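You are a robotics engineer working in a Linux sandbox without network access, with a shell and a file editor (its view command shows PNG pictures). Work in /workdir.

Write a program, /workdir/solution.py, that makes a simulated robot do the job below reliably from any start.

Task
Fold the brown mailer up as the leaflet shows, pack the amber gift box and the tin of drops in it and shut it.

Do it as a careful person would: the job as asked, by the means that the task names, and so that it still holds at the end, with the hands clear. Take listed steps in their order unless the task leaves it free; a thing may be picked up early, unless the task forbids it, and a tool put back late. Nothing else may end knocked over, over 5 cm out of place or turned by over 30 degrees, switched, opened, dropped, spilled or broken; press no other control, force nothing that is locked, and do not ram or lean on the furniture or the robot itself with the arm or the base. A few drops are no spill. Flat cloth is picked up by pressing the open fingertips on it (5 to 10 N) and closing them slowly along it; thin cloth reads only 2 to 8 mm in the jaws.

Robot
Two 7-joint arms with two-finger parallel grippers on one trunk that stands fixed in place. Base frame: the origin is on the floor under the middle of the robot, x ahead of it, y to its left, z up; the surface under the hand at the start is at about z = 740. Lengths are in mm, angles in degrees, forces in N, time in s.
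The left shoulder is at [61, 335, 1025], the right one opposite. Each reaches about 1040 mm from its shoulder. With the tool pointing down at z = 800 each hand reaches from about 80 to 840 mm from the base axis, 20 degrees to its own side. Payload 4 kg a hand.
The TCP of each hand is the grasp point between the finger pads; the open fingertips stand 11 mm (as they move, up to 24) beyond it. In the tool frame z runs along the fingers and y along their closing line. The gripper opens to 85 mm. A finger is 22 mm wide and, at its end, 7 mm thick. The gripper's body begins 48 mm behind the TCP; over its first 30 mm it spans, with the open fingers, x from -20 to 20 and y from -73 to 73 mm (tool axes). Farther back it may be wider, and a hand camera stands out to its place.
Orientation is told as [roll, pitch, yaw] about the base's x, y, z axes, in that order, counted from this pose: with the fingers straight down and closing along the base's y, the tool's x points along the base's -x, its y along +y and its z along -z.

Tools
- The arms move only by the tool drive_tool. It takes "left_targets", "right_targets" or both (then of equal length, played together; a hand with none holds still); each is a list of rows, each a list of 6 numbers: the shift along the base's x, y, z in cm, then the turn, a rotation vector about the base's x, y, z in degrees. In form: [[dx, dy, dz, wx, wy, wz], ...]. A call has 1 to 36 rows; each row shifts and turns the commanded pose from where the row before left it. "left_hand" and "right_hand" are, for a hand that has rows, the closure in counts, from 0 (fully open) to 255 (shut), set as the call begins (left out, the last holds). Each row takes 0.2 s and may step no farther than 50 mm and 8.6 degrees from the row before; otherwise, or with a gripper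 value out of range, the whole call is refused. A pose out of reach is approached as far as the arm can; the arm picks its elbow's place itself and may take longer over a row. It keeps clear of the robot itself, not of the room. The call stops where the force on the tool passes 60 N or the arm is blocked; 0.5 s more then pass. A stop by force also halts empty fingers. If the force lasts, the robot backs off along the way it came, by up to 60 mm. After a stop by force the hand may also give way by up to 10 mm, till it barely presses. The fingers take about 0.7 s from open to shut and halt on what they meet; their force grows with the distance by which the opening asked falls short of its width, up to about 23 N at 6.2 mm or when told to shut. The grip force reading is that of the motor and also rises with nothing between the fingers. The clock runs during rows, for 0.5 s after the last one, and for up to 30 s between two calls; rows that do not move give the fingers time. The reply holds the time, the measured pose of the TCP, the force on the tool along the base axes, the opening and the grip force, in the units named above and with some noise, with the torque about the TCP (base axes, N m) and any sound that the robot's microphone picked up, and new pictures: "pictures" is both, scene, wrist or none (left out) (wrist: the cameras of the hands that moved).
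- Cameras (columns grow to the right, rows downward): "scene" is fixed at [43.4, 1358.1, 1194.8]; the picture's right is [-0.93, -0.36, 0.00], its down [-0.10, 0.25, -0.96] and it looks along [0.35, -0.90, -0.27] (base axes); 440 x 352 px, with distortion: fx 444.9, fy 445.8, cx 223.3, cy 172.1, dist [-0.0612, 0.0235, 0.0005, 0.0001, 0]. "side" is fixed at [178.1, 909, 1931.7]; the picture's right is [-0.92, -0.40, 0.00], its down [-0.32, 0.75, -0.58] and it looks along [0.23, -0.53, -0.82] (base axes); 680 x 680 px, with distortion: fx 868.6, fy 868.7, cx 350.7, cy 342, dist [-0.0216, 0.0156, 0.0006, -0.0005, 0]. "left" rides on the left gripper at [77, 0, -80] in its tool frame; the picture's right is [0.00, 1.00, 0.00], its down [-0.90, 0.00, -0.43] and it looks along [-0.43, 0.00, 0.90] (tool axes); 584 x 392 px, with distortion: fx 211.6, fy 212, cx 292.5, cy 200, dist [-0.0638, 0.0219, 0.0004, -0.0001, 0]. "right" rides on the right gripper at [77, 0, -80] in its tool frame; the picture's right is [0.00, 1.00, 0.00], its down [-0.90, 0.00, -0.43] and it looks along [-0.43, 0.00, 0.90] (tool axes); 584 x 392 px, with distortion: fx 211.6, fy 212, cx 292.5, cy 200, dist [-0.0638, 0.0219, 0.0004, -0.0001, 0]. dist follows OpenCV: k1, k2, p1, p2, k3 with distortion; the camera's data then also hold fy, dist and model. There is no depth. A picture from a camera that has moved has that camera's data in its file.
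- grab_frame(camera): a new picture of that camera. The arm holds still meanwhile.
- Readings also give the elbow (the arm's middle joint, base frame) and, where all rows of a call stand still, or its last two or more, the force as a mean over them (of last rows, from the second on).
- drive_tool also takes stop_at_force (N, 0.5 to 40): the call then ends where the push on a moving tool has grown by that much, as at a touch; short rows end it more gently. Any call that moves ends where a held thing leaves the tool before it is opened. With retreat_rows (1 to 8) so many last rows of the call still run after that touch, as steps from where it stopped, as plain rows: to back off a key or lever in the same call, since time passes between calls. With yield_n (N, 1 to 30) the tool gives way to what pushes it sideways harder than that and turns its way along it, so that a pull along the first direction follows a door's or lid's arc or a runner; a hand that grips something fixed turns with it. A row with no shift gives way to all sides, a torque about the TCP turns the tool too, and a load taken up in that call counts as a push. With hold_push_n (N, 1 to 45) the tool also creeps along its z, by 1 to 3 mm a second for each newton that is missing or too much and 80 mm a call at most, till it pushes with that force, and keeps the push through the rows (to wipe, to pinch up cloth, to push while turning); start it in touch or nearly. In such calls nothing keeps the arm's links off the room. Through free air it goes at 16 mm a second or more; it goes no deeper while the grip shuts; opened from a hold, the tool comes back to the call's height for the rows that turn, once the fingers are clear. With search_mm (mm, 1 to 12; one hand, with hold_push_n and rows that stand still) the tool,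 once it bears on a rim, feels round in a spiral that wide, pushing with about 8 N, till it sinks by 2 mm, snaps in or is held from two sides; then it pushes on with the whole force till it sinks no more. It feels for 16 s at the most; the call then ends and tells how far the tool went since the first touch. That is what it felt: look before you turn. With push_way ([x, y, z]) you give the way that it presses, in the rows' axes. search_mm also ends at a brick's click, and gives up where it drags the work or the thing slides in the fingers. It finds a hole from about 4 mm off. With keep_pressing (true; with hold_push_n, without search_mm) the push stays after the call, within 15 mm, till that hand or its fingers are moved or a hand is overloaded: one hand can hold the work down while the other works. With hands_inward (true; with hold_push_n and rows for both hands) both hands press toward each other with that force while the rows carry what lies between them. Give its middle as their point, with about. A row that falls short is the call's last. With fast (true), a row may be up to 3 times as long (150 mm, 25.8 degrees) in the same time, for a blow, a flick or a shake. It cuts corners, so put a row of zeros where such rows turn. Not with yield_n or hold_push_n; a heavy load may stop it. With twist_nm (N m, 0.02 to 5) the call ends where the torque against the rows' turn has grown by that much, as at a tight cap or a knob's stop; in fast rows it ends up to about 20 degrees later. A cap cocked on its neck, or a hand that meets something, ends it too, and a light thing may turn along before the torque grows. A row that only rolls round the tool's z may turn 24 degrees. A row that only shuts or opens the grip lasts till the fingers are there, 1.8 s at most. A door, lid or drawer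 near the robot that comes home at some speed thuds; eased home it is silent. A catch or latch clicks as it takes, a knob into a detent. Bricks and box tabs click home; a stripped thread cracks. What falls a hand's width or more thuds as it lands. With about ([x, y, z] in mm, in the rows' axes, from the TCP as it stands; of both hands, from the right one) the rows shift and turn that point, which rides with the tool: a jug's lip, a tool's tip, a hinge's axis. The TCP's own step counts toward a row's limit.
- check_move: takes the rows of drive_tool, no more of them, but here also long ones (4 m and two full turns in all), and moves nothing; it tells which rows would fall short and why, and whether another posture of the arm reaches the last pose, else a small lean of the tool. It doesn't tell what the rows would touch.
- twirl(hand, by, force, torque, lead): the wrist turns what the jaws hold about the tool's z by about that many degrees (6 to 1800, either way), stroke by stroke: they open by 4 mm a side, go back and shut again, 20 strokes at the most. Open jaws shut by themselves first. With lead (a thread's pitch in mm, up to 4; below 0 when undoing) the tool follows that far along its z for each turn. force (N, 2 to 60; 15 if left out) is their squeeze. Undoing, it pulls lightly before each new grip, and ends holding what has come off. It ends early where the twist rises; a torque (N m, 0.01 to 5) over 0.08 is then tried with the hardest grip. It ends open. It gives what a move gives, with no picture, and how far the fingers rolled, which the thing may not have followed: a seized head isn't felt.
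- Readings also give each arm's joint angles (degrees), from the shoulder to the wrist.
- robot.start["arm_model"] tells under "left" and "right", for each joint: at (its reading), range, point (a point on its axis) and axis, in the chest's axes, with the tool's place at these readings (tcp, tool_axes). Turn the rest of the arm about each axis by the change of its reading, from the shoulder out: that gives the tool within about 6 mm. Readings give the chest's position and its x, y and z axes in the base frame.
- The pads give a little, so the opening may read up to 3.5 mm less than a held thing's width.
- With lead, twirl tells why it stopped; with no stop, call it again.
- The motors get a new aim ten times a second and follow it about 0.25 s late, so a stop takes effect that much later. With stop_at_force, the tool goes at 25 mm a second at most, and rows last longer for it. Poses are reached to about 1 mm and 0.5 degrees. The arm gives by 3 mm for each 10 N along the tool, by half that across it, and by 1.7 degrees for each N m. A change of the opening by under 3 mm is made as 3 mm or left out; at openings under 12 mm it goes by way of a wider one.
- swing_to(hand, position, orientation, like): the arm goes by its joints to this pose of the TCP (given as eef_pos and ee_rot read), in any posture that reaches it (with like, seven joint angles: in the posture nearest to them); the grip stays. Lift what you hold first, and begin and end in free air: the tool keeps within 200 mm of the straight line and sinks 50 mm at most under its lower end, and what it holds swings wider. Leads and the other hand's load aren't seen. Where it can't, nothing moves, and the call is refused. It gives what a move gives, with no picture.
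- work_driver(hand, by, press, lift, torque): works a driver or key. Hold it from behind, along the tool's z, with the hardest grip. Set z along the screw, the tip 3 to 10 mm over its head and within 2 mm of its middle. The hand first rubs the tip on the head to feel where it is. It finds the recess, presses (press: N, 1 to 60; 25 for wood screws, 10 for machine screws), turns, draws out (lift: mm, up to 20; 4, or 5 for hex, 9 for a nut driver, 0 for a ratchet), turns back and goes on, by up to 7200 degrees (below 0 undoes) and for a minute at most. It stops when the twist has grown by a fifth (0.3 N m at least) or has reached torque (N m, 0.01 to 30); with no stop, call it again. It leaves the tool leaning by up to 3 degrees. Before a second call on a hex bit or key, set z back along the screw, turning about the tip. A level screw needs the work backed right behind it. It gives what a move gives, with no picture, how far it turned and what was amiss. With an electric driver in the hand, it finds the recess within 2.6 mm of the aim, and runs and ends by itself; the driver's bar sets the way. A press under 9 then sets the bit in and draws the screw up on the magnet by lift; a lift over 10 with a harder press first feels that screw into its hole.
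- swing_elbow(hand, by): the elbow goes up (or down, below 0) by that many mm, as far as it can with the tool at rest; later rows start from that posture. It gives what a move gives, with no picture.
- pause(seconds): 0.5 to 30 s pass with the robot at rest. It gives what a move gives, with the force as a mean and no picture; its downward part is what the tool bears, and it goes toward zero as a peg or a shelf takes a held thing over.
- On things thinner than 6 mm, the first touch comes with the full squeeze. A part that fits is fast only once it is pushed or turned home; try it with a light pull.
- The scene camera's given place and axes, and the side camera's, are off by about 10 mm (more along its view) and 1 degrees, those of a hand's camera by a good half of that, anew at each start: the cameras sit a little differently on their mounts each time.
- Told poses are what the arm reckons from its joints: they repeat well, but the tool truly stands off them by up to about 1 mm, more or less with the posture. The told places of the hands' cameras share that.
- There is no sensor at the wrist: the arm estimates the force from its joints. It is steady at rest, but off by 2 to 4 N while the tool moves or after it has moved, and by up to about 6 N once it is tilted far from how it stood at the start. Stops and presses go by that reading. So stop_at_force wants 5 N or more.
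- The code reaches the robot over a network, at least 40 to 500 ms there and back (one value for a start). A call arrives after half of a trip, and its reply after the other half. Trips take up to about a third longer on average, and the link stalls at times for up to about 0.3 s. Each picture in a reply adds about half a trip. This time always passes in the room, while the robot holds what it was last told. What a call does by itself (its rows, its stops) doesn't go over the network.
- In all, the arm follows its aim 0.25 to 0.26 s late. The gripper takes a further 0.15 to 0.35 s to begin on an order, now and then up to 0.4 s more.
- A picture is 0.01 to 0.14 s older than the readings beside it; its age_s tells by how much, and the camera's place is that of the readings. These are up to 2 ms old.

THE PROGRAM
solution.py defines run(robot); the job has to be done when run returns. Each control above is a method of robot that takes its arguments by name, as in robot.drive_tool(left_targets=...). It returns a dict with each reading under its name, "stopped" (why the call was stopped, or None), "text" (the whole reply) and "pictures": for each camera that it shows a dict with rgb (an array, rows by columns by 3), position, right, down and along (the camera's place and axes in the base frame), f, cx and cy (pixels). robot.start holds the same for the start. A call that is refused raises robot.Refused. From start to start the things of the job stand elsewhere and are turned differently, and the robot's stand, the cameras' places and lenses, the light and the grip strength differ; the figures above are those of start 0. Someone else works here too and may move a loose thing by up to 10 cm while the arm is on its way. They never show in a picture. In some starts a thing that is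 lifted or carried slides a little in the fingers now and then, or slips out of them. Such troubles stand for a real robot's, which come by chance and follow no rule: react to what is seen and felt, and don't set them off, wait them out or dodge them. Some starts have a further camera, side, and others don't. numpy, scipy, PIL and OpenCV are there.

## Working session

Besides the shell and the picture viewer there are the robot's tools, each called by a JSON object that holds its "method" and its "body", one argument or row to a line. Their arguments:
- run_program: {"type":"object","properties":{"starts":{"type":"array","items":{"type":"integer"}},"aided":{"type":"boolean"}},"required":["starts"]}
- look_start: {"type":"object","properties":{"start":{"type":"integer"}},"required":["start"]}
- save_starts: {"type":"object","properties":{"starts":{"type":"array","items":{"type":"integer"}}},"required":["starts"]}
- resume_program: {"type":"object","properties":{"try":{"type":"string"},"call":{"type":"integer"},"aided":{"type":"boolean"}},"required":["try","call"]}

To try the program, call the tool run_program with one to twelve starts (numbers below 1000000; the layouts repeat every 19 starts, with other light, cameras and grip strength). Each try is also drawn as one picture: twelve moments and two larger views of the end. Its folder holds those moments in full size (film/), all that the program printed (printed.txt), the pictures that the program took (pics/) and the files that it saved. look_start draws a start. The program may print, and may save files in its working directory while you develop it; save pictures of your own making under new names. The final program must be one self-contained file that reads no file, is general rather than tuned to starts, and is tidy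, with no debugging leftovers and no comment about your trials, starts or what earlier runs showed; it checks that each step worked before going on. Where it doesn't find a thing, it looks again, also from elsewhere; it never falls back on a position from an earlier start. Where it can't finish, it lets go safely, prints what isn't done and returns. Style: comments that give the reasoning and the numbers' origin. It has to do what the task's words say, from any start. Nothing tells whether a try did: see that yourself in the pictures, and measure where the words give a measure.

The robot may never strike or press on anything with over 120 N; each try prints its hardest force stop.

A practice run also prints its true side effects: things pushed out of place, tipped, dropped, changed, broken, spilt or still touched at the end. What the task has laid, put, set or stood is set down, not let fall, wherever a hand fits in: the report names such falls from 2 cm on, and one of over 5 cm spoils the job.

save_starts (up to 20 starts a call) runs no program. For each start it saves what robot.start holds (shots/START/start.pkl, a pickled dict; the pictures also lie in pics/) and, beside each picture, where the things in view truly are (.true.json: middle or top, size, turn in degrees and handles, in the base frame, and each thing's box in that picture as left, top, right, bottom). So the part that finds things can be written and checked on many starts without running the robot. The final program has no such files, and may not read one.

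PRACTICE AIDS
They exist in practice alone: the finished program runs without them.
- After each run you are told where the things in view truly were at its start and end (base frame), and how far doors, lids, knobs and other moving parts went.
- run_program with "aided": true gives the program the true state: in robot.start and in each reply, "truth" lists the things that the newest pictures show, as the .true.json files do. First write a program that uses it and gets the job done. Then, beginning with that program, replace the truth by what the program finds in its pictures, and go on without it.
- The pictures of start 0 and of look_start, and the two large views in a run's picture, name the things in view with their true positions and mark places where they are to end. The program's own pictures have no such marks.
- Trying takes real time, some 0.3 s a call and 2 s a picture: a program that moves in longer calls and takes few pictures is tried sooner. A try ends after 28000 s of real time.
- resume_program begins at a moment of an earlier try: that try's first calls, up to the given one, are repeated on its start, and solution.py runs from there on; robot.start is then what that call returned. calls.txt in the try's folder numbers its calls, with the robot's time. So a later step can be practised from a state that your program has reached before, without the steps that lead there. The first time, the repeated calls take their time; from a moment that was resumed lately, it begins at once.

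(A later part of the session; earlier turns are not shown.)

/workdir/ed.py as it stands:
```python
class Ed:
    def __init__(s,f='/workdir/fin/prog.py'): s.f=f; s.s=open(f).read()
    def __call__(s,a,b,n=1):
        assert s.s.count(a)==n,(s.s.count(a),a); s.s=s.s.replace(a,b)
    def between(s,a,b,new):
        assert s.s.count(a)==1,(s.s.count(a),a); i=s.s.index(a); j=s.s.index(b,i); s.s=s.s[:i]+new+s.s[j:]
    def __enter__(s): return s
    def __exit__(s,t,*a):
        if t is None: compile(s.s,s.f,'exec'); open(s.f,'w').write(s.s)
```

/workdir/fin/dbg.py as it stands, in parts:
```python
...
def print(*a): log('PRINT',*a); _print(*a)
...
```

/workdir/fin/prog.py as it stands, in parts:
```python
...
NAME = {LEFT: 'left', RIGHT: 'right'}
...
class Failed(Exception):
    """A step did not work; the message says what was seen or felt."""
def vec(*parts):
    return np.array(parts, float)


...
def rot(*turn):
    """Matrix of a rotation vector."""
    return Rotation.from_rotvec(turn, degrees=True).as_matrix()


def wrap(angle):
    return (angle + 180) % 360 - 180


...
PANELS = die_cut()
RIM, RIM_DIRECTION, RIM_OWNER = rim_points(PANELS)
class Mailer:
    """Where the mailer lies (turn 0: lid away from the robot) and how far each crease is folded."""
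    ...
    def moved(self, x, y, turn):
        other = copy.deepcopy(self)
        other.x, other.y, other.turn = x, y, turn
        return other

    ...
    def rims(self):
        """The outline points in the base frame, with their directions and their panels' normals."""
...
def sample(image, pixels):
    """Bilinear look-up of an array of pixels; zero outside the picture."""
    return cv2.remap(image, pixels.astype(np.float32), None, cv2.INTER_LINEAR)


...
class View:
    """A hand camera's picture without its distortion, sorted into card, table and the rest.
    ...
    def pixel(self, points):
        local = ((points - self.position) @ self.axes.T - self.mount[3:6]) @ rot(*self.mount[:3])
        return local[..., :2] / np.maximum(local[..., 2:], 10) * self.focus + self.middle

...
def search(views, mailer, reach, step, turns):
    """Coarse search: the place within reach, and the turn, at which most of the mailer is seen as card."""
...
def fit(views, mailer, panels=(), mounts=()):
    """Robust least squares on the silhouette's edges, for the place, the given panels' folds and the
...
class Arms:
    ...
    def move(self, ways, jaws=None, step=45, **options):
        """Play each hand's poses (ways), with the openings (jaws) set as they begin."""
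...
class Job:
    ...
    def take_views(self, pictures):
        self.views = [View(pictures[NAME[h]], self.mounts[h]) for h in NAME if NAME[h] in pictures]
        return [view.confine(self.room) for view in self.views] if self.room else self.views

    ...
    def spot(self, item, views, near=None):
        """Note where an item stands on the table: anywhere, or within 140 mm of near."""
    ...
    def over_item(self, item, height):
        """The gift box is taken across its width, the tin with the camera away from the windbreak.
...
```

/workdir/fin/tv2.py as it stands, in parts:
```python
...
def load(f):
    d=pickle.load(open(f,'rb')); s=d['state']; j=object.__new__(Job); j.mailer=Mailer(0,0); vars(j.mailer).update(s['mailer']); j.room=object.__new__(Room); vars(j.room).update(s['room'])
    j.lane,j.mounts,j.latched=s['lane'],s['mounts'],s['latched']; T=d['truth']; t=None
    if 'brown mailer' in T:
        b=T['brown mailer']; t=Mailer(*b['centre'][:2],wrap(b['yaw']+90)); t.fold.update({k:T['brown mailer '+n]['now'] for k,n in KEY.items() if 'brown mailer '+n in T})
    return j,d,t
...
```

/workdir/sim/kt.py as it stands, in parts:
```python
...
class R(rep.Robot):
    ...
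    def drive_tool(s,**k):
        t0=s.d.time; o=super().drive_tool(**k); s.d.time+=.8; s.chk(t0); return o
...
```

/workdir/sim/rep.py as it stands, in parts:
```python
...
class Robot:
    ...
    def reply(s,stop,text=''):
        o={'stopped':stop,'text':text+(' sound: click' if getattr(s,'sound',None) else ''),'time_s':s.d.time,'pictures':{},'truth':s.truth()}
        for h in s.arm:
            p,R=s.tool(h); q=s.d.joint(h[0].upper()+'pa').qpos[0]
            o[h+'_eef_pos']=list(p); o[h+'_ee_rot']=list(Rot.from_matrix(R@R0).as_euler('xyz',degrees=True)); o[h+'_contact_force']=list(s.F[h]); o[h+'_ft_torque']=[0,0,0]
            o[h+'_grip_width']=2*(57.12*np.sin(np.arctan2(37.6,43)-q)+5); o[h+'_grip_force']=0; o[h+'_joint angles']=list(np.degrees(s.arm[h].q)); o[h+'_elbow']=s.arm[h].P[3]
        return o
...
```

View /workdir/runs/042_start86/film.png

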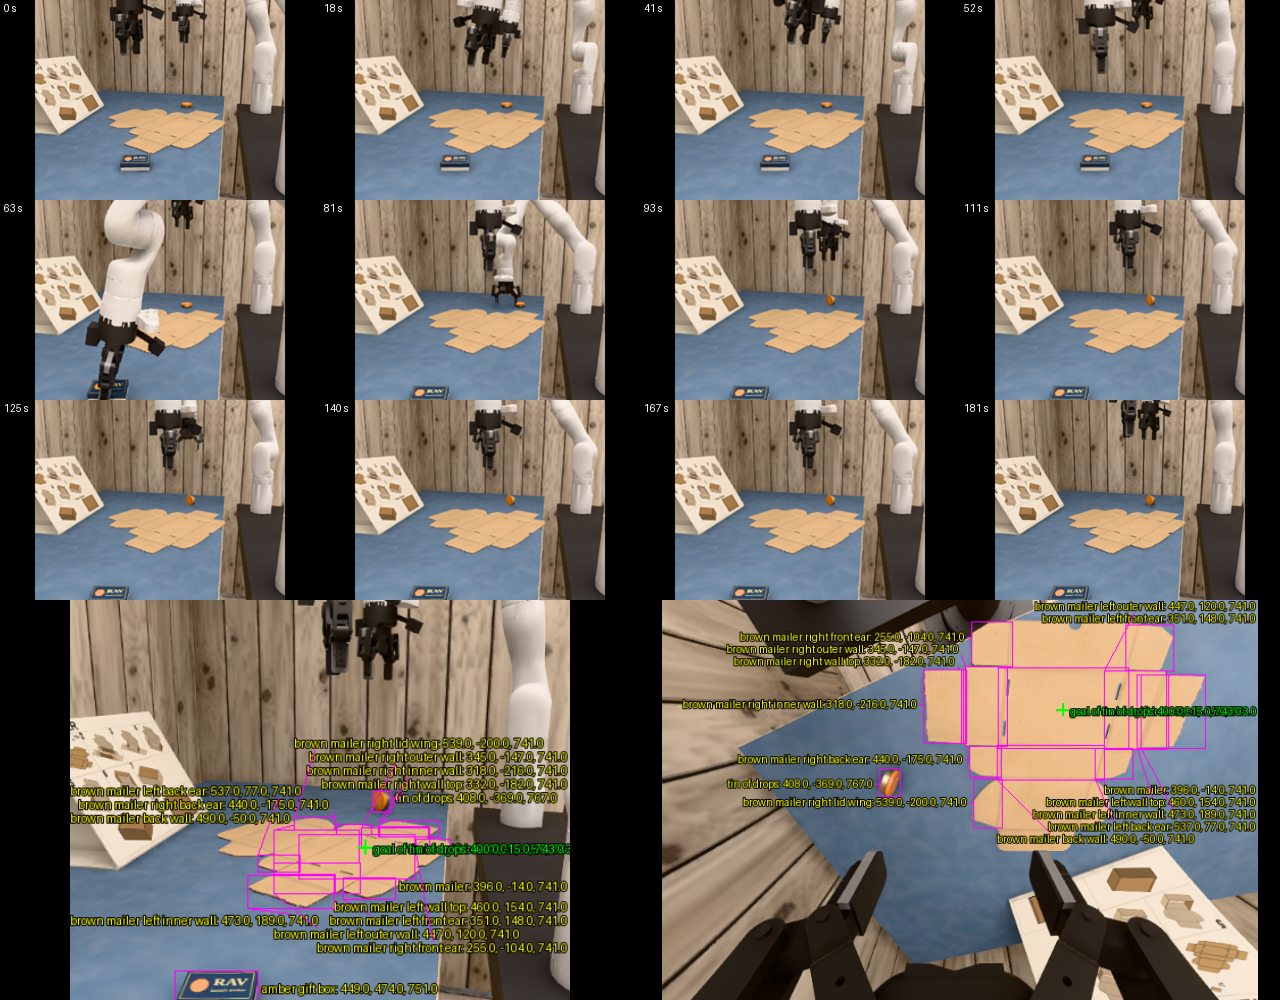

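```bash
cd /workdir; ls runs/042_start86/film runs/042_start86/pics | head -50; sed -n 24,36p runs/042_start86/calls.txt | cut -c1-400; sed -n 26,33p runs/042_start86/jl.txt; for d in runs/040_start60 runs/040_start66; do echo $d; grep -B3 -A1 "SPOT" $d/log.txt | cut -c1-130 | head -60; done
```

```text
runs/042_start86/film:
00_0s.png
01_18s.png
02_41s.png
03_52s.png
04_63s.png
05_81s.png
06_93s.png
07_111s.png
08_125s.png
09_140s.png
10_167s.png
11_181s.png

runs/042_start86/pics:
000_left.json
000_left.png
000_right.json
000_right.png
000_scene.json
000_scene.png
000_side.json
000_side.png
005_left.json
005_left.png
005_right.json
005_right.png
006_left.json
006_left.png
006_right.json
006_right.png
007_left.json
007_left.png
007_right.json
007_right.png
013_left.json
013_left.png
013_right.json
013_right.png
014_left.json
014_left.png
014_right.json
014_right.png
015_left.json
015_left.png
015_right.json
015_right.png
020_left.json
020_left.png
021_left.json
24 71.0 s drive_tool
25 76.3 s swing_to
26 77.1 s drive_tool
27 78.6 s drive_tool
28 79.5 s drive_tool
29 81.4 s drive_tool
30 83.7 s drive_tool
31 85.3 s drive_tool
32 87.2 s drive_tool
33 88.8 s drive_tool
34 90.6 s drive_tool
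35 92.7 s drive_tool
36 93.8 s drive_tool
26|pick:806|[-23, 20, -61, 102, 19, 69, 116]|[187, 393, 1421]|[396, 186, 1000]|[0, 0, 20]|[-17, 23, -37, 111, 30, 58, 54]|[211, -384, 1414]|[422, -323, 917]|[0, -12, -90]
27|pick:806|[-23, 20, -61, 102, 19, 69, 116]|[187, 393, 1421]|[396, 186, 1000]|[0, 0, 20]|[-10, 32, -30, 118, 41, 44, 42]|[278, -377, 1382]|[422, -323, 826]|[0, -12, -90]
28|pick:811|[-23, 20, -61, 102, 20, 69, 116]|[187, 393, 1421]|[396, 186, 1000]|[0, 0, 20]|[-9, 36, -28, 119, 46, 41, 37]|[302, -374, 1366]|[424, -322, 798]|[0, -12, -90]
29|pick:812|[-23, 20, -61, 102, 19, 69, 116]|[187, 393, 1421]|[396, 186, 1000]|[0, 0, 20]|[-6, 40, -24, 120, 50, 37, 32]|[326, -365, 1349]|[423, -322, 769]|[0, -12, -90]
30|pick:814|[-23, 20, -61, 102, 19, 69, 116]|[187, 393, 1421]|[396, 186, 1000]|[0, 0, 20]|[-6, 40, -24, 120, 50, 36, 32]|[326, -364, 1349]|[423, -322, 767]|[0, -12, -90]
31|let_go:647|[-23, 20, -61, 102, 19, 69, 116]|[187, 393, 1421]|[396, 186, 1000]|[0, 0, 20]|[-6, 40, -24, 120, 50, 36, 32]|[326, -364, 1349]|[423, -322, 767]|[0, -12, -90]
32|let_go:648|[-23, 20, -61, 102, 19, 69, 116]|[187, 393, 1421]|[396, 186, 1000]|[0, 0, 20]|[-10, 30, -33, 116, 37, 50, 43]|[262, -373, 1392]|[423, -304, 855]|[0, -12, -90]
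33|let_go:647|[-23, 20, -61, 102, 20, 69, 116]|[187, 393, 1421]|[396, 186, 1000]|[0, 0, 20]|[-10, 30, -33, 116, 37, 50, 43]|[262, -373, 1391]|[423, -304, 855]|[0, -12, -90]
runs/040_start60
3 [18] survey:720    w85.2/85.2
4 [20] survey:720    w85.2/85.2
5 [22] survey:720    w85.2/85.2
   SPOT amb True [520. 310. 334.] ([519.0, 312.0, 751.0], 154.0) cpu3.2
   SPOT tin True [ 412. -323.    0.] ([414.0, -323.0, 750.0], 139.0) cpu0.2
ROOM {'near': np.float64(285.0), 'right': np.float64(-645.0), 'left': np.float64(645.0), 'far': np.float64(850.0)} 45.0 [array([-0
=== step 1 laying it square call 5
   SPOT amb True [519. 311. 336.] ([519.0, 312.0, 751.0], 154.0) cpu0.3
   SPOT amb True [519. 311. 336.] ([519.0, 312.0, 751.0], 154.0) cpu0.3
6 [29] pick:801    w85.2/85.2
7 [36] pick:802/swing    w85.2/85.2
8 [37] pick:806    w85.2/85.2
   SPOT amb True [520. 311. 332.] ([519.0, 312.0, 751.0], 154.0) cpu0.2
9 [39] pick:806    w85.2/85.2
   SPOT amb True [519. 311. 334.] ([519.0, 312.0, 751.0], 154.0) cpu0.2
10 [40] pick:811    w85.2/85.2
--
19 [61] make_room:858/swing    w58.9/85.2
20 [62] make_room:858    w58.9/85.2
   SEE True [-0.   0.1 -0.5] cpu0.1
   SPOT tin True [ 413. -322.    0.] ([414.0, -323.0, 750.0], 139.0) cpu0.0
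   SPOT tin True [ 413. -322.    0.] ([414.0, -323.0, 750.0], 139.0) cpu0.0
21 [63] pick:801    w58.9/85.2
22 [68] pick:802/swing    w58.9/85.2
23 [69] pick:806    w58.9/85.2
   SPOT tin True [ 413. -323.    0.] ([414.0, -323.0, 750.0], 139.0) cpu0.0
24 [70] pick:806    w58.9/85.2
   SPOT tin True [ 414. -322.    0.] ([414.0, -323.0, 750.0], 139.0) cpu0.0
25 [71] pick:811    w58.9/85.2
--
33 [89] make_room:858/swing    w84.0/74.1
34 [89] make_room:858    w84.0/74.1
   SEE True [-0.2  0.1 -0.5] cpu0.1
   SPOT tin True [ 327. -363.    0.] ([328.0, -365.0, 750.0], 136.0) cpu0.0
35 [91] pick:801    w84.0/85.2
36 [100] pick:802/swing    w84.0/85.2
37 [101] pick:806    w84.0/85.2
   SPOT tin True [ 327. -366.    0.] ([328.0, -365.0, 750.0], 136.0) cpu0.0
38 [102] pick:806    w84.0/85.2
   SPOT tin True [ 327. -366.    0.] ([328.0, -365.0, 750.0], 136.0) cpu0.0
39 [103] pick:811    w84.0/85.2
--
61 [145] square_up:976    w0.0/0.0
   SEE True [-0.2 -0.  -0.1] cpu0.1
=== step 2 front and back walls call 61
   SPOT amb True [502. 476. 332.] ([500.0, 475.0, 751.0], 154.0) cpu0.3
   SPOT tin True [ 400. -383.    0.] ([402.0, -385.0, 750.0], 136.0) cpu0.0
62 [148] hold_down:630    w0.0/0.0
--
83 [198] fold_back_wall:1050    w0.0/0.0
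84 [201] fold_until:763    w0.0/0.0
   SEE True [0.1 0.7 0.2] ?B=96(95) cpu0.2
   SPOT amb True [502. 475. 334.] ([500.0, 475.0, 751.0], 154.0) cpu0.3
   SPOT tin True [ 400. -384.    0.] ([402.0, -385.0, 750.0], 136.0) cpu0.0
85 [204] drag:960    w0.0/0.0
--
110 [260] fold_until:763    w0.0/0.0
   SEE True [-0.5 -0.1 -0.1] ?F=83(82) cpu0.1
=== step 3 ears call 110
   SPOT amb True [503. 476. 332.] ([500.0, 475.0, 751.0], 154.0) cpu0.2
runs/040_start66
3 [18] survey:720    w85.3/85.3
4 [21] survey:720    w85.3/85.3
5 [23] survey:720    w85.3/85.3
   SPOT amb True [416. 252. 234.] ([416.0, 253.0, 751.0], 53.0) cpu3.1
   SPOT tin True [ 357. -318.    0.] ([360.0, -317.0, 750.0], 141.0) cpu0.2
ROOM {'near': np.float64(285.0), 'right': np.float64(-600.0), 'left': np.float64(695.0), 'far': np.float64(810.0)} 45.0 [array([-0
=== step 1 laying it square call 5
   SPOT amb True [416. 252. 233.] ([416.0, 253.0, 751.0], 53.0) cpu0.4
   SPOT amb True [416. 252. 233.] ([416.0, 253.0, 751.0], 53.0) cpu0.3
6 [30] pick:801    w85.3/85.3
7 [33] pick:802/swing    w85.3/85.3
8 [34] pick:806    w85.3/85.3
   SPOT amb True [416. 253. 233.] ([416.0, 253.0, 751.0], 53.0) cpu0.2
9 [36] pick:806    w85.3/85.3
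   SPOT amb True [416. 253. 234.] ([416.0, 253.0, 751.0], 53.0) cpu0.2
10 [37] pick:811    w85.3/85.3
--
16 [48] let_go:648    w70.4/85.3
17 [50] make_room:858    w70.4/85.3
   SEE True [-0.9 -0.6 -0.3] cpu0.1
   SPOT amb True [497. 284. 233.] ([498.0, 284.0, 751.0], 52.0) cpu0.4
18 [52] pick:801    w85.3/85.3
19 [55] pick:802/swing    w85.3/85.3
20 [56] pick:806    w85.3/85.3
   SPOT amb True [496. 284. 233.] ([498.0, 284.0, 751.0], 52.0) cpu0.2
21 [58] pick:806    w85.3/85.3
   SPOT amb True [497. 285. 233.] ([498.0, 284.0, 751.0], 52.0) cpu0.2
22 [59] pick:811    w85.3/85.3
--
29 [71] set_down:829    w58.8/85.3
30 [72] make_room:858    w58.8/85.3
   SEE True [-1.  -1.7 -0.4] cpu0.1
   SPOT tin True [ 357. -319.    0.] ([360.0, -317.0, 750.0], 141.0) cpu0.0
   SPOT tin True [ 357. -319.    0.] ([360.0, -317.0, 750.0], 141.0) cpu0.0
31 [74] pick:801    w58.8/85.3
32 [80] pick:802/swing    w58.8/85.3
33 [80] pick:806    w58.8/85.3
   SPOT tin True [ 357. -318.    0.] ([360.0, -317.0, 750.0], 141.0) cpu0.0
34 [82] pick:806    w58.8/85.3
   SPOT tin True [ 357. -318.    0.] ([360.0, -317.0, 750.0], 141.0) cpu0.0
35 [83] pick:811    w58.8/85.3
--
57 [118] square_up:976    w0.0/0.0
   SEE True [-1.6 -0.4 -0.7] cpu0.1
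=== step 2 front and back walls call 57
   SPOT amb True [500. 475. 233.] ([499.0, 475.0, 751.0], 53.0) cpu0.3
   SPOT tin True [ 397. -385.    0.] ([400.0, -385.0, 750.0], 140.0) cpu0.0
58 [122] hold_down:630    w0.0/0.0
--
80 [175] fold_until:763/swing    w0.0/0.0
81 [177] fold_until:763    w0.0/0.0
   SEE True [-1.  -0.9  0. ] ?B=95(95) cpu0.2
   SPOT amb True [500. 475. 233.] ([499.0, 475.0, 751.0], 53.0) cpu0.3
   SPOT tin True [ 398. -385.    0.] ([400.0, -385.0, 750.0], 140.0) cpu0.0
82 [180] drag:960    w0.0/0.0
--
107 [240] fold_until:763    w0.0/0.0
   SEE True [-1.9 -0.7  0. ] ?F=84(83) cpu0.1
=== step 3 ears call 107
   SPOT amb True [500. 475. 233.] ([499.0, 475.0, 751.0], 53.0) cpu0.2
```

```bash
cd /workdir; python3 - <<'EOF'
from PIL import Image
import pickle,numpy as np
a=Image.open('runs/042_start86/film/05_81s.png'); print(a.size)
d=pickle.load(open('runs/042_start86/v027.pkl','rb')); b=Image.fromarray(np.asarray(d['pictures']['right']['rgb']).astype('uint8'))
d=pickle.load(open('runs/042_start86/v038.pkl','rb')); c=Image.fromarray(np.asarray(d['pictures']['right']['rgb']).astype('uint8'))
W=Image.new('RGB',(1168,392+600)); w,h=a.size; W.paste(a.crop((int(w*.45),int(h*.25),int(w*.8),int(h*.65))).resize((660,600),Image.LANCZOS),(0,392)); W.paste(b,(0,0)); W.paste(c,(584,0)); W.save('view/t86.png')
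EOF
sed -n '/^24 /,/^34 /p' runs/040_start60/log.txt | cut -c1-170; sed -n '/^9 /,/^17 /p' runs/040_start66/log.txt | cut -c1-170
```

```text
(640, 400)
24 [70] pick:806    w58.9/85.2
   SPOT tin True [ 414. -322.    0.] ([414.0, -323.0, 750.0], 139.0) cpu0.0
25 [71] pick:811    w58.9/85.2
26 [73] pick:812    w58.9/85.2
27 [75] pick:814    w58.9/49.3
PRINT standing the tin of drops aside: the jaws read 49.3 mm on the tin of drops
28 [77] let_go:647    w58.9/74.1
29 [79] let_go:648    w58.9/74.4
30 [80] let_go:647    w84.0/74.4
31 [82] let_go:648    w84.0/74.4
32 [84] make_room:858    w84.0/74.1
33 [89] make_room:858/swing    w84.0/74.1
34 [89] make_room:858    w84.0/74.1
9 [36] pick:806    w85.3/85.3
   SPOT amb True [416. 253. 234.] ([416.0, 253.0, 751.0], 53.0) cpu0.2
10 [37] pick:811    w85.3/85.3
11 [39] pick:812    w85.3/85.3
12 [42] pick:814    w45.2/85.3
PRINT standing the amber gift box aside: the jaws read 45.2 mm on the amber gift box
13 [43] let_go:647    w70.4/85.3
14 [45] let_go:648    w70.4/85.3
15 [46] let_go:647    w70.4/85.3
16 [48] let_go:648    w70.4/85.3
17 [50] make_room:858    w70.4/85.3
```

View /workdir/view/t86.png

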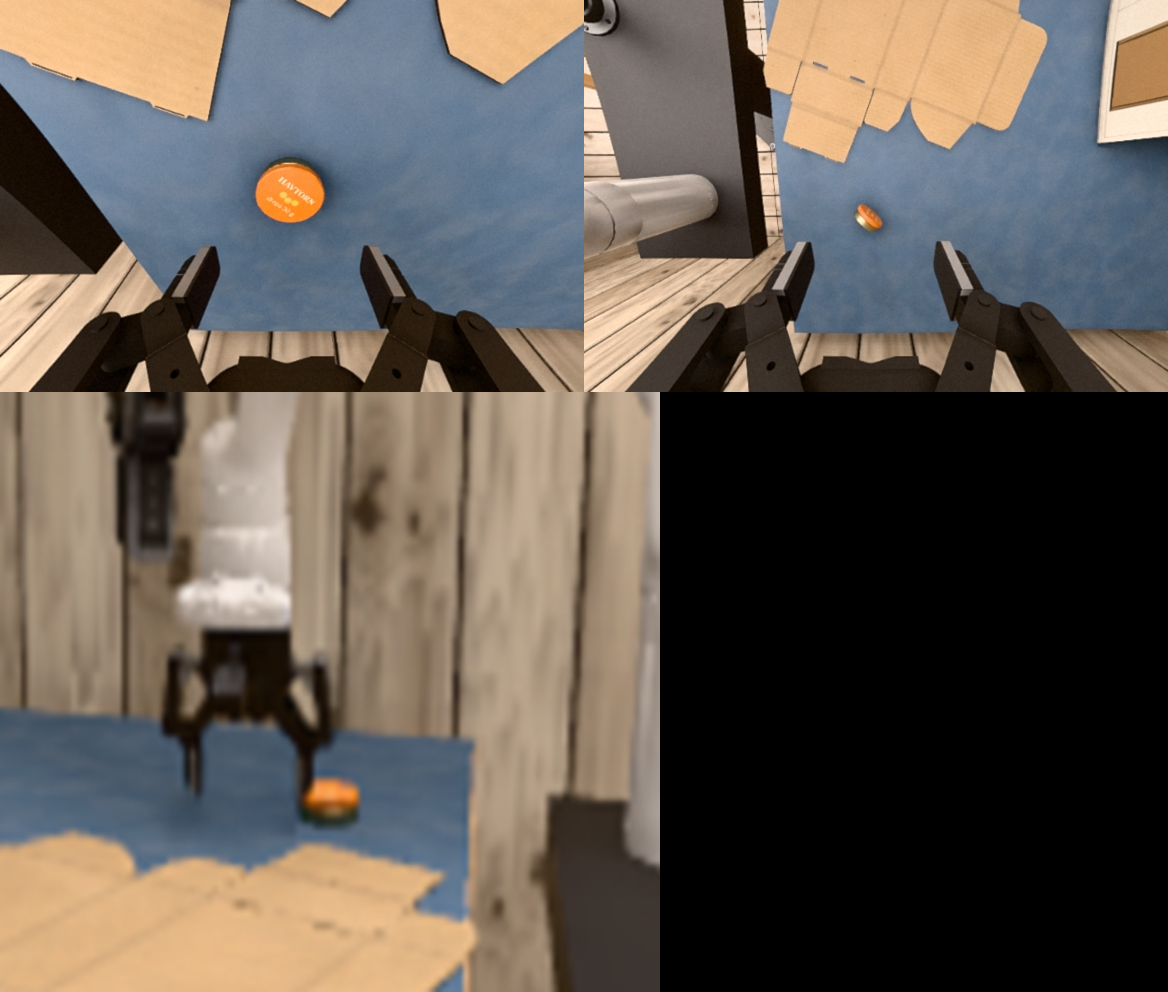

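```bash
cd /workdir; cat > solution.py <<'EOF'
def run(robot):
    def go(tag,rows,**k):
        o=robot.drive_tool(right_targets=rows,pictures='wrist',**k)
        t=[(t['centre'],t['yaw']) for t in o['truth'] if 'tin' in t['name']]
        print(tag,o['time_s'],o['right_eef_pos'],o['right_grip_width'],o['right_contact_force'],t,o['stopped'],o.get('heard'))
    Z=[0]*6
    go('32',[[.15,.1,-2.8,0,0,0]])
    go('0',[[0,0,-3.2,0,0,0]],stop_at_force=12)
    go('shut',[Z]*5,right_hand=108)
    go('open',[Z]*3,right_hand=32)
    go('up',[[0,.31,1.47,0,0,0]]*6)
EOF
```

```text
(no output)
```

{"method": "resume_program", "body": {
  "try": "042_start86",
  "call": 27,
  "aided": true
}}

```text
start 86: the program ran to its end; ended at 88 s after 5 calls; force stops 0; side effects: none; picture: runs/043_start86/film.png
truly, at the start (base frame, mm): brown mailer middle [396.0, -14.0, 741.0], turned -111.0 degrees; amber gift box middle [451.0, 321.0, 751.0], turned -163.0 degrees; brown mailer inside top [400.0, -15.0, 743.0], turned -111.0 degrees; tin of drops middle [422.0, -324.0, 750.0], turned -42.0 degrees; brown mailer left inner wall middle [473.0, 189.0, 741.0], turned to 0.0 degrees (shut 90.0, open 0.0); brown mailer left wall top middle [460.0, 154.0, 741.0], turned to 0.0 degrees (shut 90.0, open 0.0); brown mailer left outer wall middle [447.0, 120.0, 741.0], turned to 0.0 degrees (shut 90.0, open 0.0); brown mailer left back ear middle [537.0, 77.0, 741.0], turned to 0.0 degrees (shut 90.0, open 0.0); brown mailer right back ear middle [440.0, -175.0, 741.0], turned to 0.0 degrees (shut 90.0, open 0.0); brown mailer left front ear middle [351.0, 148.0, 741.0], turned to -0.0 degrees (shut 90.0, open 0.0); brown mailer right wall top middle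 [332.0, -182.0, 741.0], turned to 0.0 degrees (shut 90.0, open 0.0); brown mailer right outer wall middle [345.0, -147.0, 741.0], turned to 0.0 degrees (shut 90.0, open 0.0); brown mailer right inner wall middle [318.0, -216.0, 741.0], turned to 0.0 degrees (shut 90.0, open 0.0); brown mailer right lid wing middle [539.0, -200.0, 741.0], turned to 0.0 degrees (shut 90.0, open 0.0); brown mailer back wall middle [490.0, -50.0, 741.0], turned to -0.0 degrees (shut 90.0, open 0.0); brown mailer left lid wing middle [627.0, 29.0, 741.0], turned to 0.0 degrees (shut 90.0, open 0.0)
truly, at the end (base frame, mm): brown mailer middle [396.0, -14.0, 741.0], turned -111.0 degrees; amber gift box middle [449.0, 474.0, 751.0], turned -163.0 degrees; brown mailer inside top [400.0, -15.0, 743.0], turned -111.0 degrees; tin of drops middle [355.0, -359.0, 750.0], turned -46.0 degrees; brown mailer right back ear middle [440.0, -175.0, 741.0], turned to 0.0 degrees (shut 90.0, open 0.0); brown mailer right inner wall middle [318.0, -216.0, 741.0], turned to 0.0 degrees (shut 90.0, open 0.0); brown mailer right wall top middle [332.0, -182.0, 741.0], turned to 0.0 degrees (shut 90.0, open 0.0); brown mailer right lid wing middle [539.0, -200.0, 741.0], turned to 0.0 degrees (shut 90.0, open 0.0); brown mailer right outer wall middle [345.0, -147.0, 741.0], turned to 0.0 degrees (shut 90.0, open 0.0); brown mailer left front ear middle [351.0, 148.0, 741.0], turned to -0.0 degrees (shut 90.0, open 0.0); brown mailer left wall top middle [460.0, 154.0, 741.0], turned to 0.0 degrees (shut 90.0, open 0.0); brown mailer left inner wall middle [473.0, 189.0, 741.0], turned to 0.0 degrees (shut 90.0, open 0.0); brown mailer left outer wall middle [447.0, 120.0, 741.0], turned to 0.0 degrees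 (shut 90.0, open 0.0); brown mailer right front ear middle [255.0, -104.0, 741.0], turned to -0.0 degrees (shut 90.0, open 0.0); brown mailer back wall middle [490.0, -50.0, 741.0], turned to -0.0 degrees (shut 90.0, open 0.0); brown mailer lid middle [582.0, -85.0, 741.0], turned to 0.0 degrees (shut 90.0, open 0.0)
truly, parts that move: brown mailer left inner wall turns from 90 (shut) to 0 (open) degrees: 0 at the start, 0 to 0 on the way, 0 at the end; brown mailer left wall top turns from 90 (shut) to 0 (open) degrees: 0 at the start, 0 to 0 on the way, 0 at the end; brown mailer left outer wall turns from 90 (shut) to 0 (open) degrees: 0 at the start, 0 to 0 on the way, 0 at the end; brown mailer left back ear turns from 90 (shut) to 0 (open) degrees: 0 at the start, 0 to 0 on the way, 0 at the end; brown mailer right back ear turns from 90 (shut) to 0 (open) degrees: 0 at the start, 0 to 0 on the way, 0 at the end; brown mailer left front ear turns from 90 (shut) to 0 (open) degrees: -0 at the start, -0 to -0 on the way, -0 at the end; brown mailer right wall top turns from 90 (shut) to 0 (open) degrees: 0 at the start, 0 to 0 on the way, 0 at the end; brown mailer right outer wall turns from 90 (shut) to 0 (open) degrees: 0 at the start, 0 to 0 on the way, 0 at the end
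32 79.5 [424.4, -321.6, 798.4] 85.3 [-1.5, 1.7, 1.3] [([377.0, -340.0, 750.0], -43.0)] None None
0 81.5 [423.6, -322.6, 768.6] 85.7 [-2.5, 1.9, 6.7] [([356.0, -348.0, 750.0], -44.0)] None None
shut 83.8 [423.9, -322.0, 766.8] 49.3 [-0.8, 1.6, 1.1] [([355.0, -359.0, 750.0], -46.0)] None None
open 85.5 [423.9, -322.0, 766.8] 74.5 [-0.7, 1.5, 0.9] [([355.0, -359.0, 750.0], -46.0)] None None
up 87.4 [424.0, -303.0, 855.2] 74.5 [-1.3, -0.2, -0.5] [([355.0, -359.0, 750.0], -46.0)] None None
```

```bash
cd /workdir; python3 - <<'EOF'
import sys; sys.path.insert(0,'/workdir')
from ed import Ed
with Ed() as e:
    e.between("        # Someone may move it meanwhile","        arms.move({h: [self.over_item(item, 0)]}, stop_at_force=12)",'''        # Someone may move it meanwhile, and a finger that lands on its edge would flip it: the fingers go
        # down round it only once a look with their tips 9 mm over its top finds it where expected.
        for height in (150, *[item.height + 2] * 4):
            expected = self.places[item]
            arms.move({h: [self.over_item(item, height)]}, pictures='wrist')
            if not self.spot(item, self.take_views(arms.reply['pictures']), expected):
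                raise Failed('the %s is no longer there' % item.name)
            if height < 150 and np.linalg.norm((self.places[item] - expected)[:2]) < 6:
                break
        else:
            raise Failed('the %s is not where it was seen' % item.name)
''')
EOF
./mkd 0 1 '042_start86' 1; sed -n '/=== step 0/,/=== step 1/p' runs/042_start*/log.txt | grep -c "survey:720"; for d in runs/042_* runs/040_*; do echo $d $(grep -c "survey:720" $d/log.txt) $(grep -c "drag:9.*" $d/log.txt) $(grep -c "SEE False" $d/log.txt); done
```

```text
resume at call 10
27
runs/042_start81 3 15 0
runs/042_start83 3 25 0
runs/042_start86 6 0 0
runs/042_start88 3 20 0
runs/042_start89 3 15 0
runs/042_start92 3 20 0
runs/042_start93 3 25 0
runs/042_start94 3 15 0
runs/040_start57 3 20 0
runs/040_start58 3 25 0
runs/040_start60 3 20 0
runs/040_start61 3 30 0
runs/040_start66 3 20 0
runs/040_start72 3 30 0
```

{"method": "resume_program", "body": {
  "try": "042_start86",
  "call": 10,
  "aided": true
}}

```text
start 86: the program ran to its end; ended at 104 s after 38 calls; force stops 0; side effects: none; picture: runs/044_start86/film.png
truly, at the start (base frame, mm): brown mailer middle [396.0, -14.0, 741.0], turned -111.0 degrees; amber gift box middle [451.0, 321.0, 751.0], turned -163.0 degrees; brown mailer inside top [400.0, -15.0, 743.0], turned -111.0 degrees; tin of drops middle [422.0, -324.0, 750.0], turned -42.0 degrees; brown mailer left inner wall middle [473.0, 189.0, 741.0], turned to 0.0 degrees (shut 90.0, open 0.0); brown mailer left wall top middle [460.0, 154.0, 741.0], turned to 0.0 degrees (shut 90.0, open 0.0); brown mailer left outer wall middle [447.0, 120.0, 741.0], turned to 0.0 degrees (shut 90.0, open 0.0); brown mailer left back ear middle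 [537.0, 77.0, 741.0], turned to 0.0 degrees (shut 90.0, open 0.0); brown mailer right back ear middle [440.0, -175.0, 741.0], turned to 0.0 degrees (shut 90.0, open 0.0); brown mailer left front ear middle [351.0, 148.0, 741.0], turned to -0.0 degrees (shut 90.0, open 0.0); brown mailer right wall top middle [332.0, -182.0, 741.0], turned to 0.0 degrees (shut 90.0, open 0.0); brown mailer right outer wall middle [345.0, -147.0, 741.0], turned to 0.0 degrees (shut 90.0, open 0.0); brown mailer right inner wall middle [318.0, -216.0, 741.0], turned to 0.0 degrees (shut 90.0, open 0.0); brown mailer right lid wing middle [539.0, -200.0, 741.0], turned to 0.0 degrees (shut 90.0, open 0.0); brown mailer back wall middle [490.0, -50.0, 741.0], turned to -0.0 degrees (shut 90.0, open 0.0); brown mailer left lid wing middle [627.0, 29.0, 741.0], turned to 0.0 degrees (shut 90.0, open 0.0)
truly, at the end (base frame, mm): brown mailer middle [424.0, 45.0, 742.0], turned -90.0 degrees; amber gift box middle [448.0, 475.0, 751.0], turned -163.0 degrees; brown mailer inside top [428.0, 45.0, 743.0], turned -90.0 degrees; tin of drops middle [400.0, -388.0, 750.0], turned -44.0 degrees; brown mailer right inner wall middle [425.0, -172.0, 742.0], turned to 0.1 degrees (shut 90.0, open 0.0); brown mailer left inner wall middle [423.0, 261.0, 742.0], turned to 0.1 degrees (shut 90.0, open 0.0); brown mailer right wall top middle [425.0, -135.0, 742.0], turned to -0.1 degrees (shut 90.0, open 0.0); brown mailer left wall top middle [424.0, 225.0, 742.0], turned to -0.1 degrees (shut 90.0, open 0.0); brown mailer right outer wall middle [425.0, -98.0, 742.0], turned to 0.0 degrees (shut 90.0, open 0.0); brown mailer left outer wall middle [424.0, 187.0, 742.0], turned to 0.0 degrees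 (shut 90.0, open 0.0); brown mailer right back ear middle [524.0, -90.0, 742.0], turned to 0.0 degrees (shut 90.0, open 0.0); brown mailer right front ear middle [326.0, -91.0, 742.0], turned to 0.0 degrees (shut 90.0, open 0.0); brown mailer left back ear middle [523.0, 180.0, 742.0], turned to 0.0 degrees (shut 90.0, open 0.0); brown mailer left front ear middle [324.0, 179.0, 742.0], turned to 0.0 degrees (shut 90.0, open 0.0); brown mailer left lid wing middle [624.0, 168.0, 742.0], turned to 0.0 degrees (shut 90.0, open 0.0); brown mailer right lid wing middle [625.0, -77.0, 742.0], turned to 0.0 degrees (shut 90.0, open 0.0)
truly, parts that move: brown mailer left inner wall turns from 90 (shut) to 0 (open) degrees: 0 at the start, 0 to 0.1 on the way, 0.1 at the end; brown mailer left wall top turns from 90 (shut) to 0 (open) degrees: 0 at the start, -0.1 to 0 on the way, -0.1 at the end; brown mailer left outer wall turns from 90 (shut) to 0 (open) degrees: 0 at the start, 0 to 0 on the way, 0 at the end; brown mailer left back ear turns from 90 (shut) to 0 (open) degrees: 0 at the start, 0 to 0 on the way, 0 at the end; brown mailer right back ear turns from 90 (shut) to 0 (open) degrees: 0 at the start, 0 to 0 on the way, 0 at the end; brown mailer left front ear turns from 90 (shut) to 0 (open) degrees: -0 at the start, -0 to -0 on the way, 0 at the end; brown mailer right wall top turns from 90 (shut) to 0 (open) degrees: 0 at the start, -0.1 to 0 on the way, -0.1 at the end; brown mailer right outer wall turns from 90 (shut) to 0 (open) degrees: 0 at the start, 0 to 0 on the way, 0 at the end
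done
```

```bash
cd /workdir; cut -c1-170 runs/044_start86/log.txt | head -60; cat > /tmp/t2.py <<'EOF'
import sys,glob,pickle; sys.path[:0]=['/workdir/fin']
from prog import *
for d in sorted(glob.glob('/workdir/runs/04[02]_*')):
  for names in (('003','004','005'),('008','009','010')):
    if names[0]=='008' and '86' not in d: continue
    mounts={h:np.zeros(7) for h in NAME}; views=[]
    try: D=[pickle.load(open(d+'/v%s.pkl'%n,'rb')) for n in names]
    except FileNotFoundError: continue
    for x in D: views+=[View(x['pictures'][NAME[h]],mounts[h]) for h in NAME]
    m0=search(views, Mailer(460, 0), 300, 25, range(0, 360, 12)); m1=search(views, m0, 24, 8, range(-9, 10, 3))
    m,a=fit(views,m1,mounts=list(mounts.values())); t=D[-1]['truth']['brown mailer']
    print(d[-7:],round(a,2),*[np.round(wrap(vec(q.x-t['centre'][0],q.y-t['centre'][1],q.turn-t['yaw']-90)),1) for q in(m0,m1,m)],*[np.round(v,1) for v in mounts.values()])
EOF
python3 /tmp/t2.py
```

```text
=== step 1 laying it square call 10
   SPOT amb True [451. 321.  17.] ([451.0, 321.0, 751.0], -163.0) cpu0.3
   SPOT amb True [451. 321.  17.] ([451.0, 321.0, 751.0], -163.0) cpu0.3
11 [48] pick:801 @396,-14,-21   w85.3/85.3
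12 [50] pick:802/swing    w85.3/85.3
13 [51] pick:807    w85.3/85.3
   SPOT amb True [452. 322.  17.] ([451.0, 321.0, 751.0], -163.0) cpu0.2
14 [52] pick:807    w85.3/85.3
   SPOT amb True [453. 322.  17.] ([451.0, 321.0, 751.0], -163.0) cpu0.1
15 [54] pick:814    w85.3/85.3
16 [57] pick:816    w49.7/85.3
17 [58] stand_aside:856    w49.7/85.3
18 [59] set_down:826    w49.7/85.3
19 [60] set_down:828    w49.7/85.3
20 [62] set_down:830    w58.7/85.3
21 [64] set_down:831    w58.7/85.3
22 [65] make_room:860    w58.7/85.3
   SEE True [0.4 0.7 0.1] cpu0.1
   SPOT tin True [ 422. -322.    0.] ([422.0, -324.0, 750.0], -42.0) cpu0.0
   SPOT tin True [ 422. -322.    0.] ([422.0, -324.0, 750.0], -42.0) cpu0.0
23 [66] pick:801    w58.7/85.3
24 [72] pick:802/swing    w58.7/85.3
25 [73] pick:807    w58.7/85.3
   SPOT tin True [ 423. -322.    0.] ([422.0, -324.0, 750.0], -42.0) cpu0.0
26 [74] pick:807    w58.7/85.3
   SPOT tin True [ 384. -336.    0.] ([377.0, -340.0, 750.0], -43.0) cpu0.0
27 [75] pick:807    w58.7/85.3
   SPOT tin True [ 358. -346.    0.] ([356.0, -348.0, 750.0], -44.0) cpu0.0
28 [76] pick:807    w58.7/85.3
   SPOT tin True [ 357. -346.    0.] ([356.0, -348.0, 750.0], -44.0) cpu0.0
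29 [78] pick:814    w58.7/85.3
30 [80] pick:816    w58.7/53.6
31 [81] stand_aside:856    w58.7/53.6
32 [82] set_down:826    w58.7/53.6
33 [83] set_down:828    w58.7/53.6
34 [85] set_down:830    w58.7/63.7
35 [86] set_down:831    w58.7/63.7
36 [88] make_room:860    w58.7/63.7
   SEE True [0.4 0.6 0.1] cpu0.1
37 [90] drag:962    w0.0/0.0
38 [91] drag:963    w0.0/0.0
39 [92] drag:965   R16 w0.0/0.0
40 [94] drag:967 @424,35,-5  L12 R13 w0.0/0.0
41 [95] drag:968    w0.0/0.0
42 [96] square_up:978    w0.0/0.0
   SEE True [1.2 0.5 0.3] cpu0.1
43 [98] drag:962    w0.0/0.0
44 [99] drag:963    w0.0/0.0
45 [100] drag:965   L13 R14 w0.0/0.0
46 [101] drag:967 @424,44,0  L11 R13 w0.0/0.0
47 [102] drag:968    w0.0/0.0
48 [103] square_up:978    w0.0/0.0
   SEE True [ 0.7 -0.1  0.3] cpu0.1
PRINT done
start57 0.98 [5. 9. 4.] [ 5.  1. -2.] [ 1.8 -0.3 -0.3] [ 0.   0.8 -0.2 -1.5 -1.5  5.8  0.2] [-0.2  0.   0.8 -5.2 -4.9 -0.8 -0.1]
start58 0.98 [3. 7. 5.] [ 3. -1.  2.] [ 0.1 -1.5 -0.1] [ 0.5 -0.1  0.6  1.2 -4.2  1.8  0.1] [ 0.8  0.1 -0.1  0.6  2.2  4.4  0.1]
start60 0.96 [ 3. -5.  6.] [3. 3. 0.] [-1.  -0.3 -0.5] [-0.  -0.4  1.1  3.7  2.1  4.4  0. ] [ 0.1  0.3  0.3 -6.5  1.6  6.6  0.1]
start61 0.99 [-6. 17.  5.] [2. 1. 2.] [-0.3  0.4  0.3] [ 0.1 -0.4  0.   1.4  0.5 -5.2  0.2] [-0.2 -0.9 -0.6 -2.1  2.1 10.6  0.1]
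start66 0.93 [-2. -8.  1.] [-2.  0.  1.] [-1.3 -1.  -0.3] [-0.2 -0.3  0.5 -0.3 -1.4 -1.7  0.2] [ 0.2  0.  -0.1 -2.3  2.2  4.   0.2]
start72 0.9 [-7. -2.  0.] [ 1. -2.  0.] [-1.  -0.9 -0.5] [-0.1  0.1 -0.1 -3.7 -5.   6.1  0.1] [ -0.2  -0.3   0.4   2.3  -0.2 -17.1   0.2]
start81 0.98 [ 4.  0. -1.] [-4.  0. -1.] [ 0.1 -0.5  0. ] [-0.  -0.2  0.5 -2.8 -1.5 11.3  0.1] [-0.2  1.   0.  -3.8 -0.4  9.   0.2]
start83 0.98 [ 3. 15. -4.] [ 3.  7. -1.] [-1.4  0.7 -0.7] [ 0.2  0.5  0.4  1.3 -2.2 -0.4  0.2] [-0.5  0.5 -0.  -3.5 -0.9  0.   0.2]
start86 0.16 [  89.   14. -123.] [  97.   22. -123.] [ 125.2   15.7 -124.7] [-0.2  0.4  0.2  1.5  3.9 -7.2  0.1] [-0.1 -0.2  0.3  1.5 -0.3 -6.2  0. ]
start86 0.98 [-11. -11.  -3.] [-3. -3.  0.] [0.3 0.7 0.1] [-0.4  0.8 -0.  -0.7  3.5 -6.3  0.1] [-0.1 -0.3  0.3  3.4 -3.3 -8.6  0.1]
start88 0.98 [13.  8.  2.] [ 5.  0. -1.] [ 0.1 -0.  -0.1] [ 0.   0.   0.1  7.5 -1.7 -6.7 -0. ] [-0.2 -0.  -0.3  0.2 -0.7  3.3  0.1]
start89 0.98 [16. -8.  6.] [0. 0. 0.] [-0.1  1.   0.2] [ 0.3 -0.1  0.7  3.9 -2.1 -1.3  0.1] [  0.1  -0.3   0.6  -0.5   1.1 -10.1   0.1]
start92 0.96 [  1. -14.  -6.] [ 1. -6.  0.] [-0.5  1.2 -0.3] [-0.2 -0.7  0.1  0.   1.1  2.7  0.1] [ 0.6  0.2 -0.3  1.2 -5.8 -2.9  0.2]
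start93 0.97 [-12.   0.   2.] [-12.   0.   2.] [-1.1  0.5  0.3] [-0.3 -0.1 -0.1 -5.6  6.2 -8.4  0.1] [-0.2  0.6  0.   3.3 -2.9 -7.9  0.1]
start94 0.96 [7. 1. 6.] [7. 1. 0.] [0.9 0.5 0.8] [  0.6   0.2   0.3   1.8  -2.7 -10.4   0.1] [ 0.4  0.2 -0.1  2.6 -3.4  1.1  0.1]
```

```bash
cd /workdir; cat > /tmp/t3.py <<'EOF'
import sys,glob,pickle; sys.path[:0]=['/workdir/fin']
from prog import *
from PIL import Image
d='/workdir/runs/042_start86'; mounts={h:np.zeros(7) for h in NAME}; views=[]; ims=[]
for n in ('003','004','005'):
    x=pickle.load(open(d+'/v%s.pkl'%n,'rb'))
    for h in NAME:
        v=View(x['pictures'][NAME[h]],mounts[h]); views.append(v)
        ims.append(np.hstack([np.asarray(x['pictures'][NAME[h]]['rgb']).astype('uint8'),np.dstack([v.card*255,v.card*0,v.table*255]).astype('uint8')]))
Image.fromarray(np.vstack([np.hstack(ims[i:i+2]) for i in(0,2,4)])).resize((1400,705)).save('/workdir/view/s86.png')
def votes(m):
    points = m.moved(0, 0, 0).rims()[0]
    centres = np.array([points[RIM_OWNER == number].mean(0) for number in range(len(PANELS))])
    points = (0.85 * points + 0.15 * centres[RIM_OWNER])[::5]
    placed=(vec(m.x,m.y,0)+points@rot(0,0,m.turn).T)[None]
    return [round(float(sample(0.4 * np.maximum(v.votes, 0) - v.table, v.pixel(placed)).sum())) for v in views]
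for t in range(0,360,12):
    m=search(views,Mailer(460,0),300,25,[t]); print(t,m.x,m.y,sum(votes(m)),votes(m))
print(votes(Mailer(396,-14,-21)))
EOF
python3 /tmp/t3.py
```

```text
0 385.0 -75.0 148 [12, 26, 28, 25, 28, 29]
12 235.0 -25.0 141 [24, 21, 18, 26, 18, 34]
24 285.0 -25.0 132 [21, 20, 12, 30, 16, 33]
36 260.0 -75.0 127 [20, 18, 17, 21, 26, 25]
48 460.0 -50.0 120 [21, 31, 4, 33, 14, 17]
60 460.0 -50.0 148 [23, 35, 9, 41, 19, 21]
72 460.0 -75.0 172 [19, 36, 17, 42, 25, 33]
84 435.0 -125.0 192 [23, 36, 30, 39, 30, 34]
96 435.0 -100.0 232 [33, 40, 31, 45, 38, 45]
108 460.0 -100.0 216 [32, 37, 28, 41, 29, 49]
120 460.0 -100.0 166 [23, 30, 20, 28, 28, 37]
132 360.0 -75.0 144 [21, 23, 17, 29, 21, 33]
144 410.0 -50.0 157 [22, 25, 23, 33, 21, 33]
156 410.0 -25.0 182 [28, 34, 22, 36, 22, 40]
168 435.0 -25.0 171 [26, 26, 26, 29, 26, 38]
180 410.0 -25.0 150 [18, 25, 19, 26, 26, 36]
192 460.0 -25.0 159 [26, 26, 23, 24, 31, 29]
204 485.0 0.0 224 [37, 38, 28, 42, 38, 41]
216 485.0 0.0 238 [37, 44, 30, 43, 40, 44]
228 485.0 25.0 223 [31, 39, 30, 45, 34, 44]
240 510.0 -25.0 177 [30, 29, 31, 24, 34, 29]
252 460.0 -25.0 183 [23, 28, 32, 33, 41, 26]
264 460.0 -25.0 177 [35, 24, 32, 28, 34, 24]
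276 410.0 -25.0 158 [31, 14, 33, 24, 34, 22]
288 385.0 -25.0 143 [29, 22, 27, 18, 26, 21]
300 360.0 -50.0 156 [36, 20, 27, 24, 28, 21]
312 385.0 0.0 160 [25, 24, 32, 27, 22, 30]
324 360.0 25.0 209 [32, 37, 25, 40, 33, 42]
336 385.0 -25.0 237 [33, 43, 36, 32, 46, 47]
348 360.0 -25.0 225 [33, 41, 26, 39, 39, 47]
[46, 60, 37, 57, 58, 70]
```

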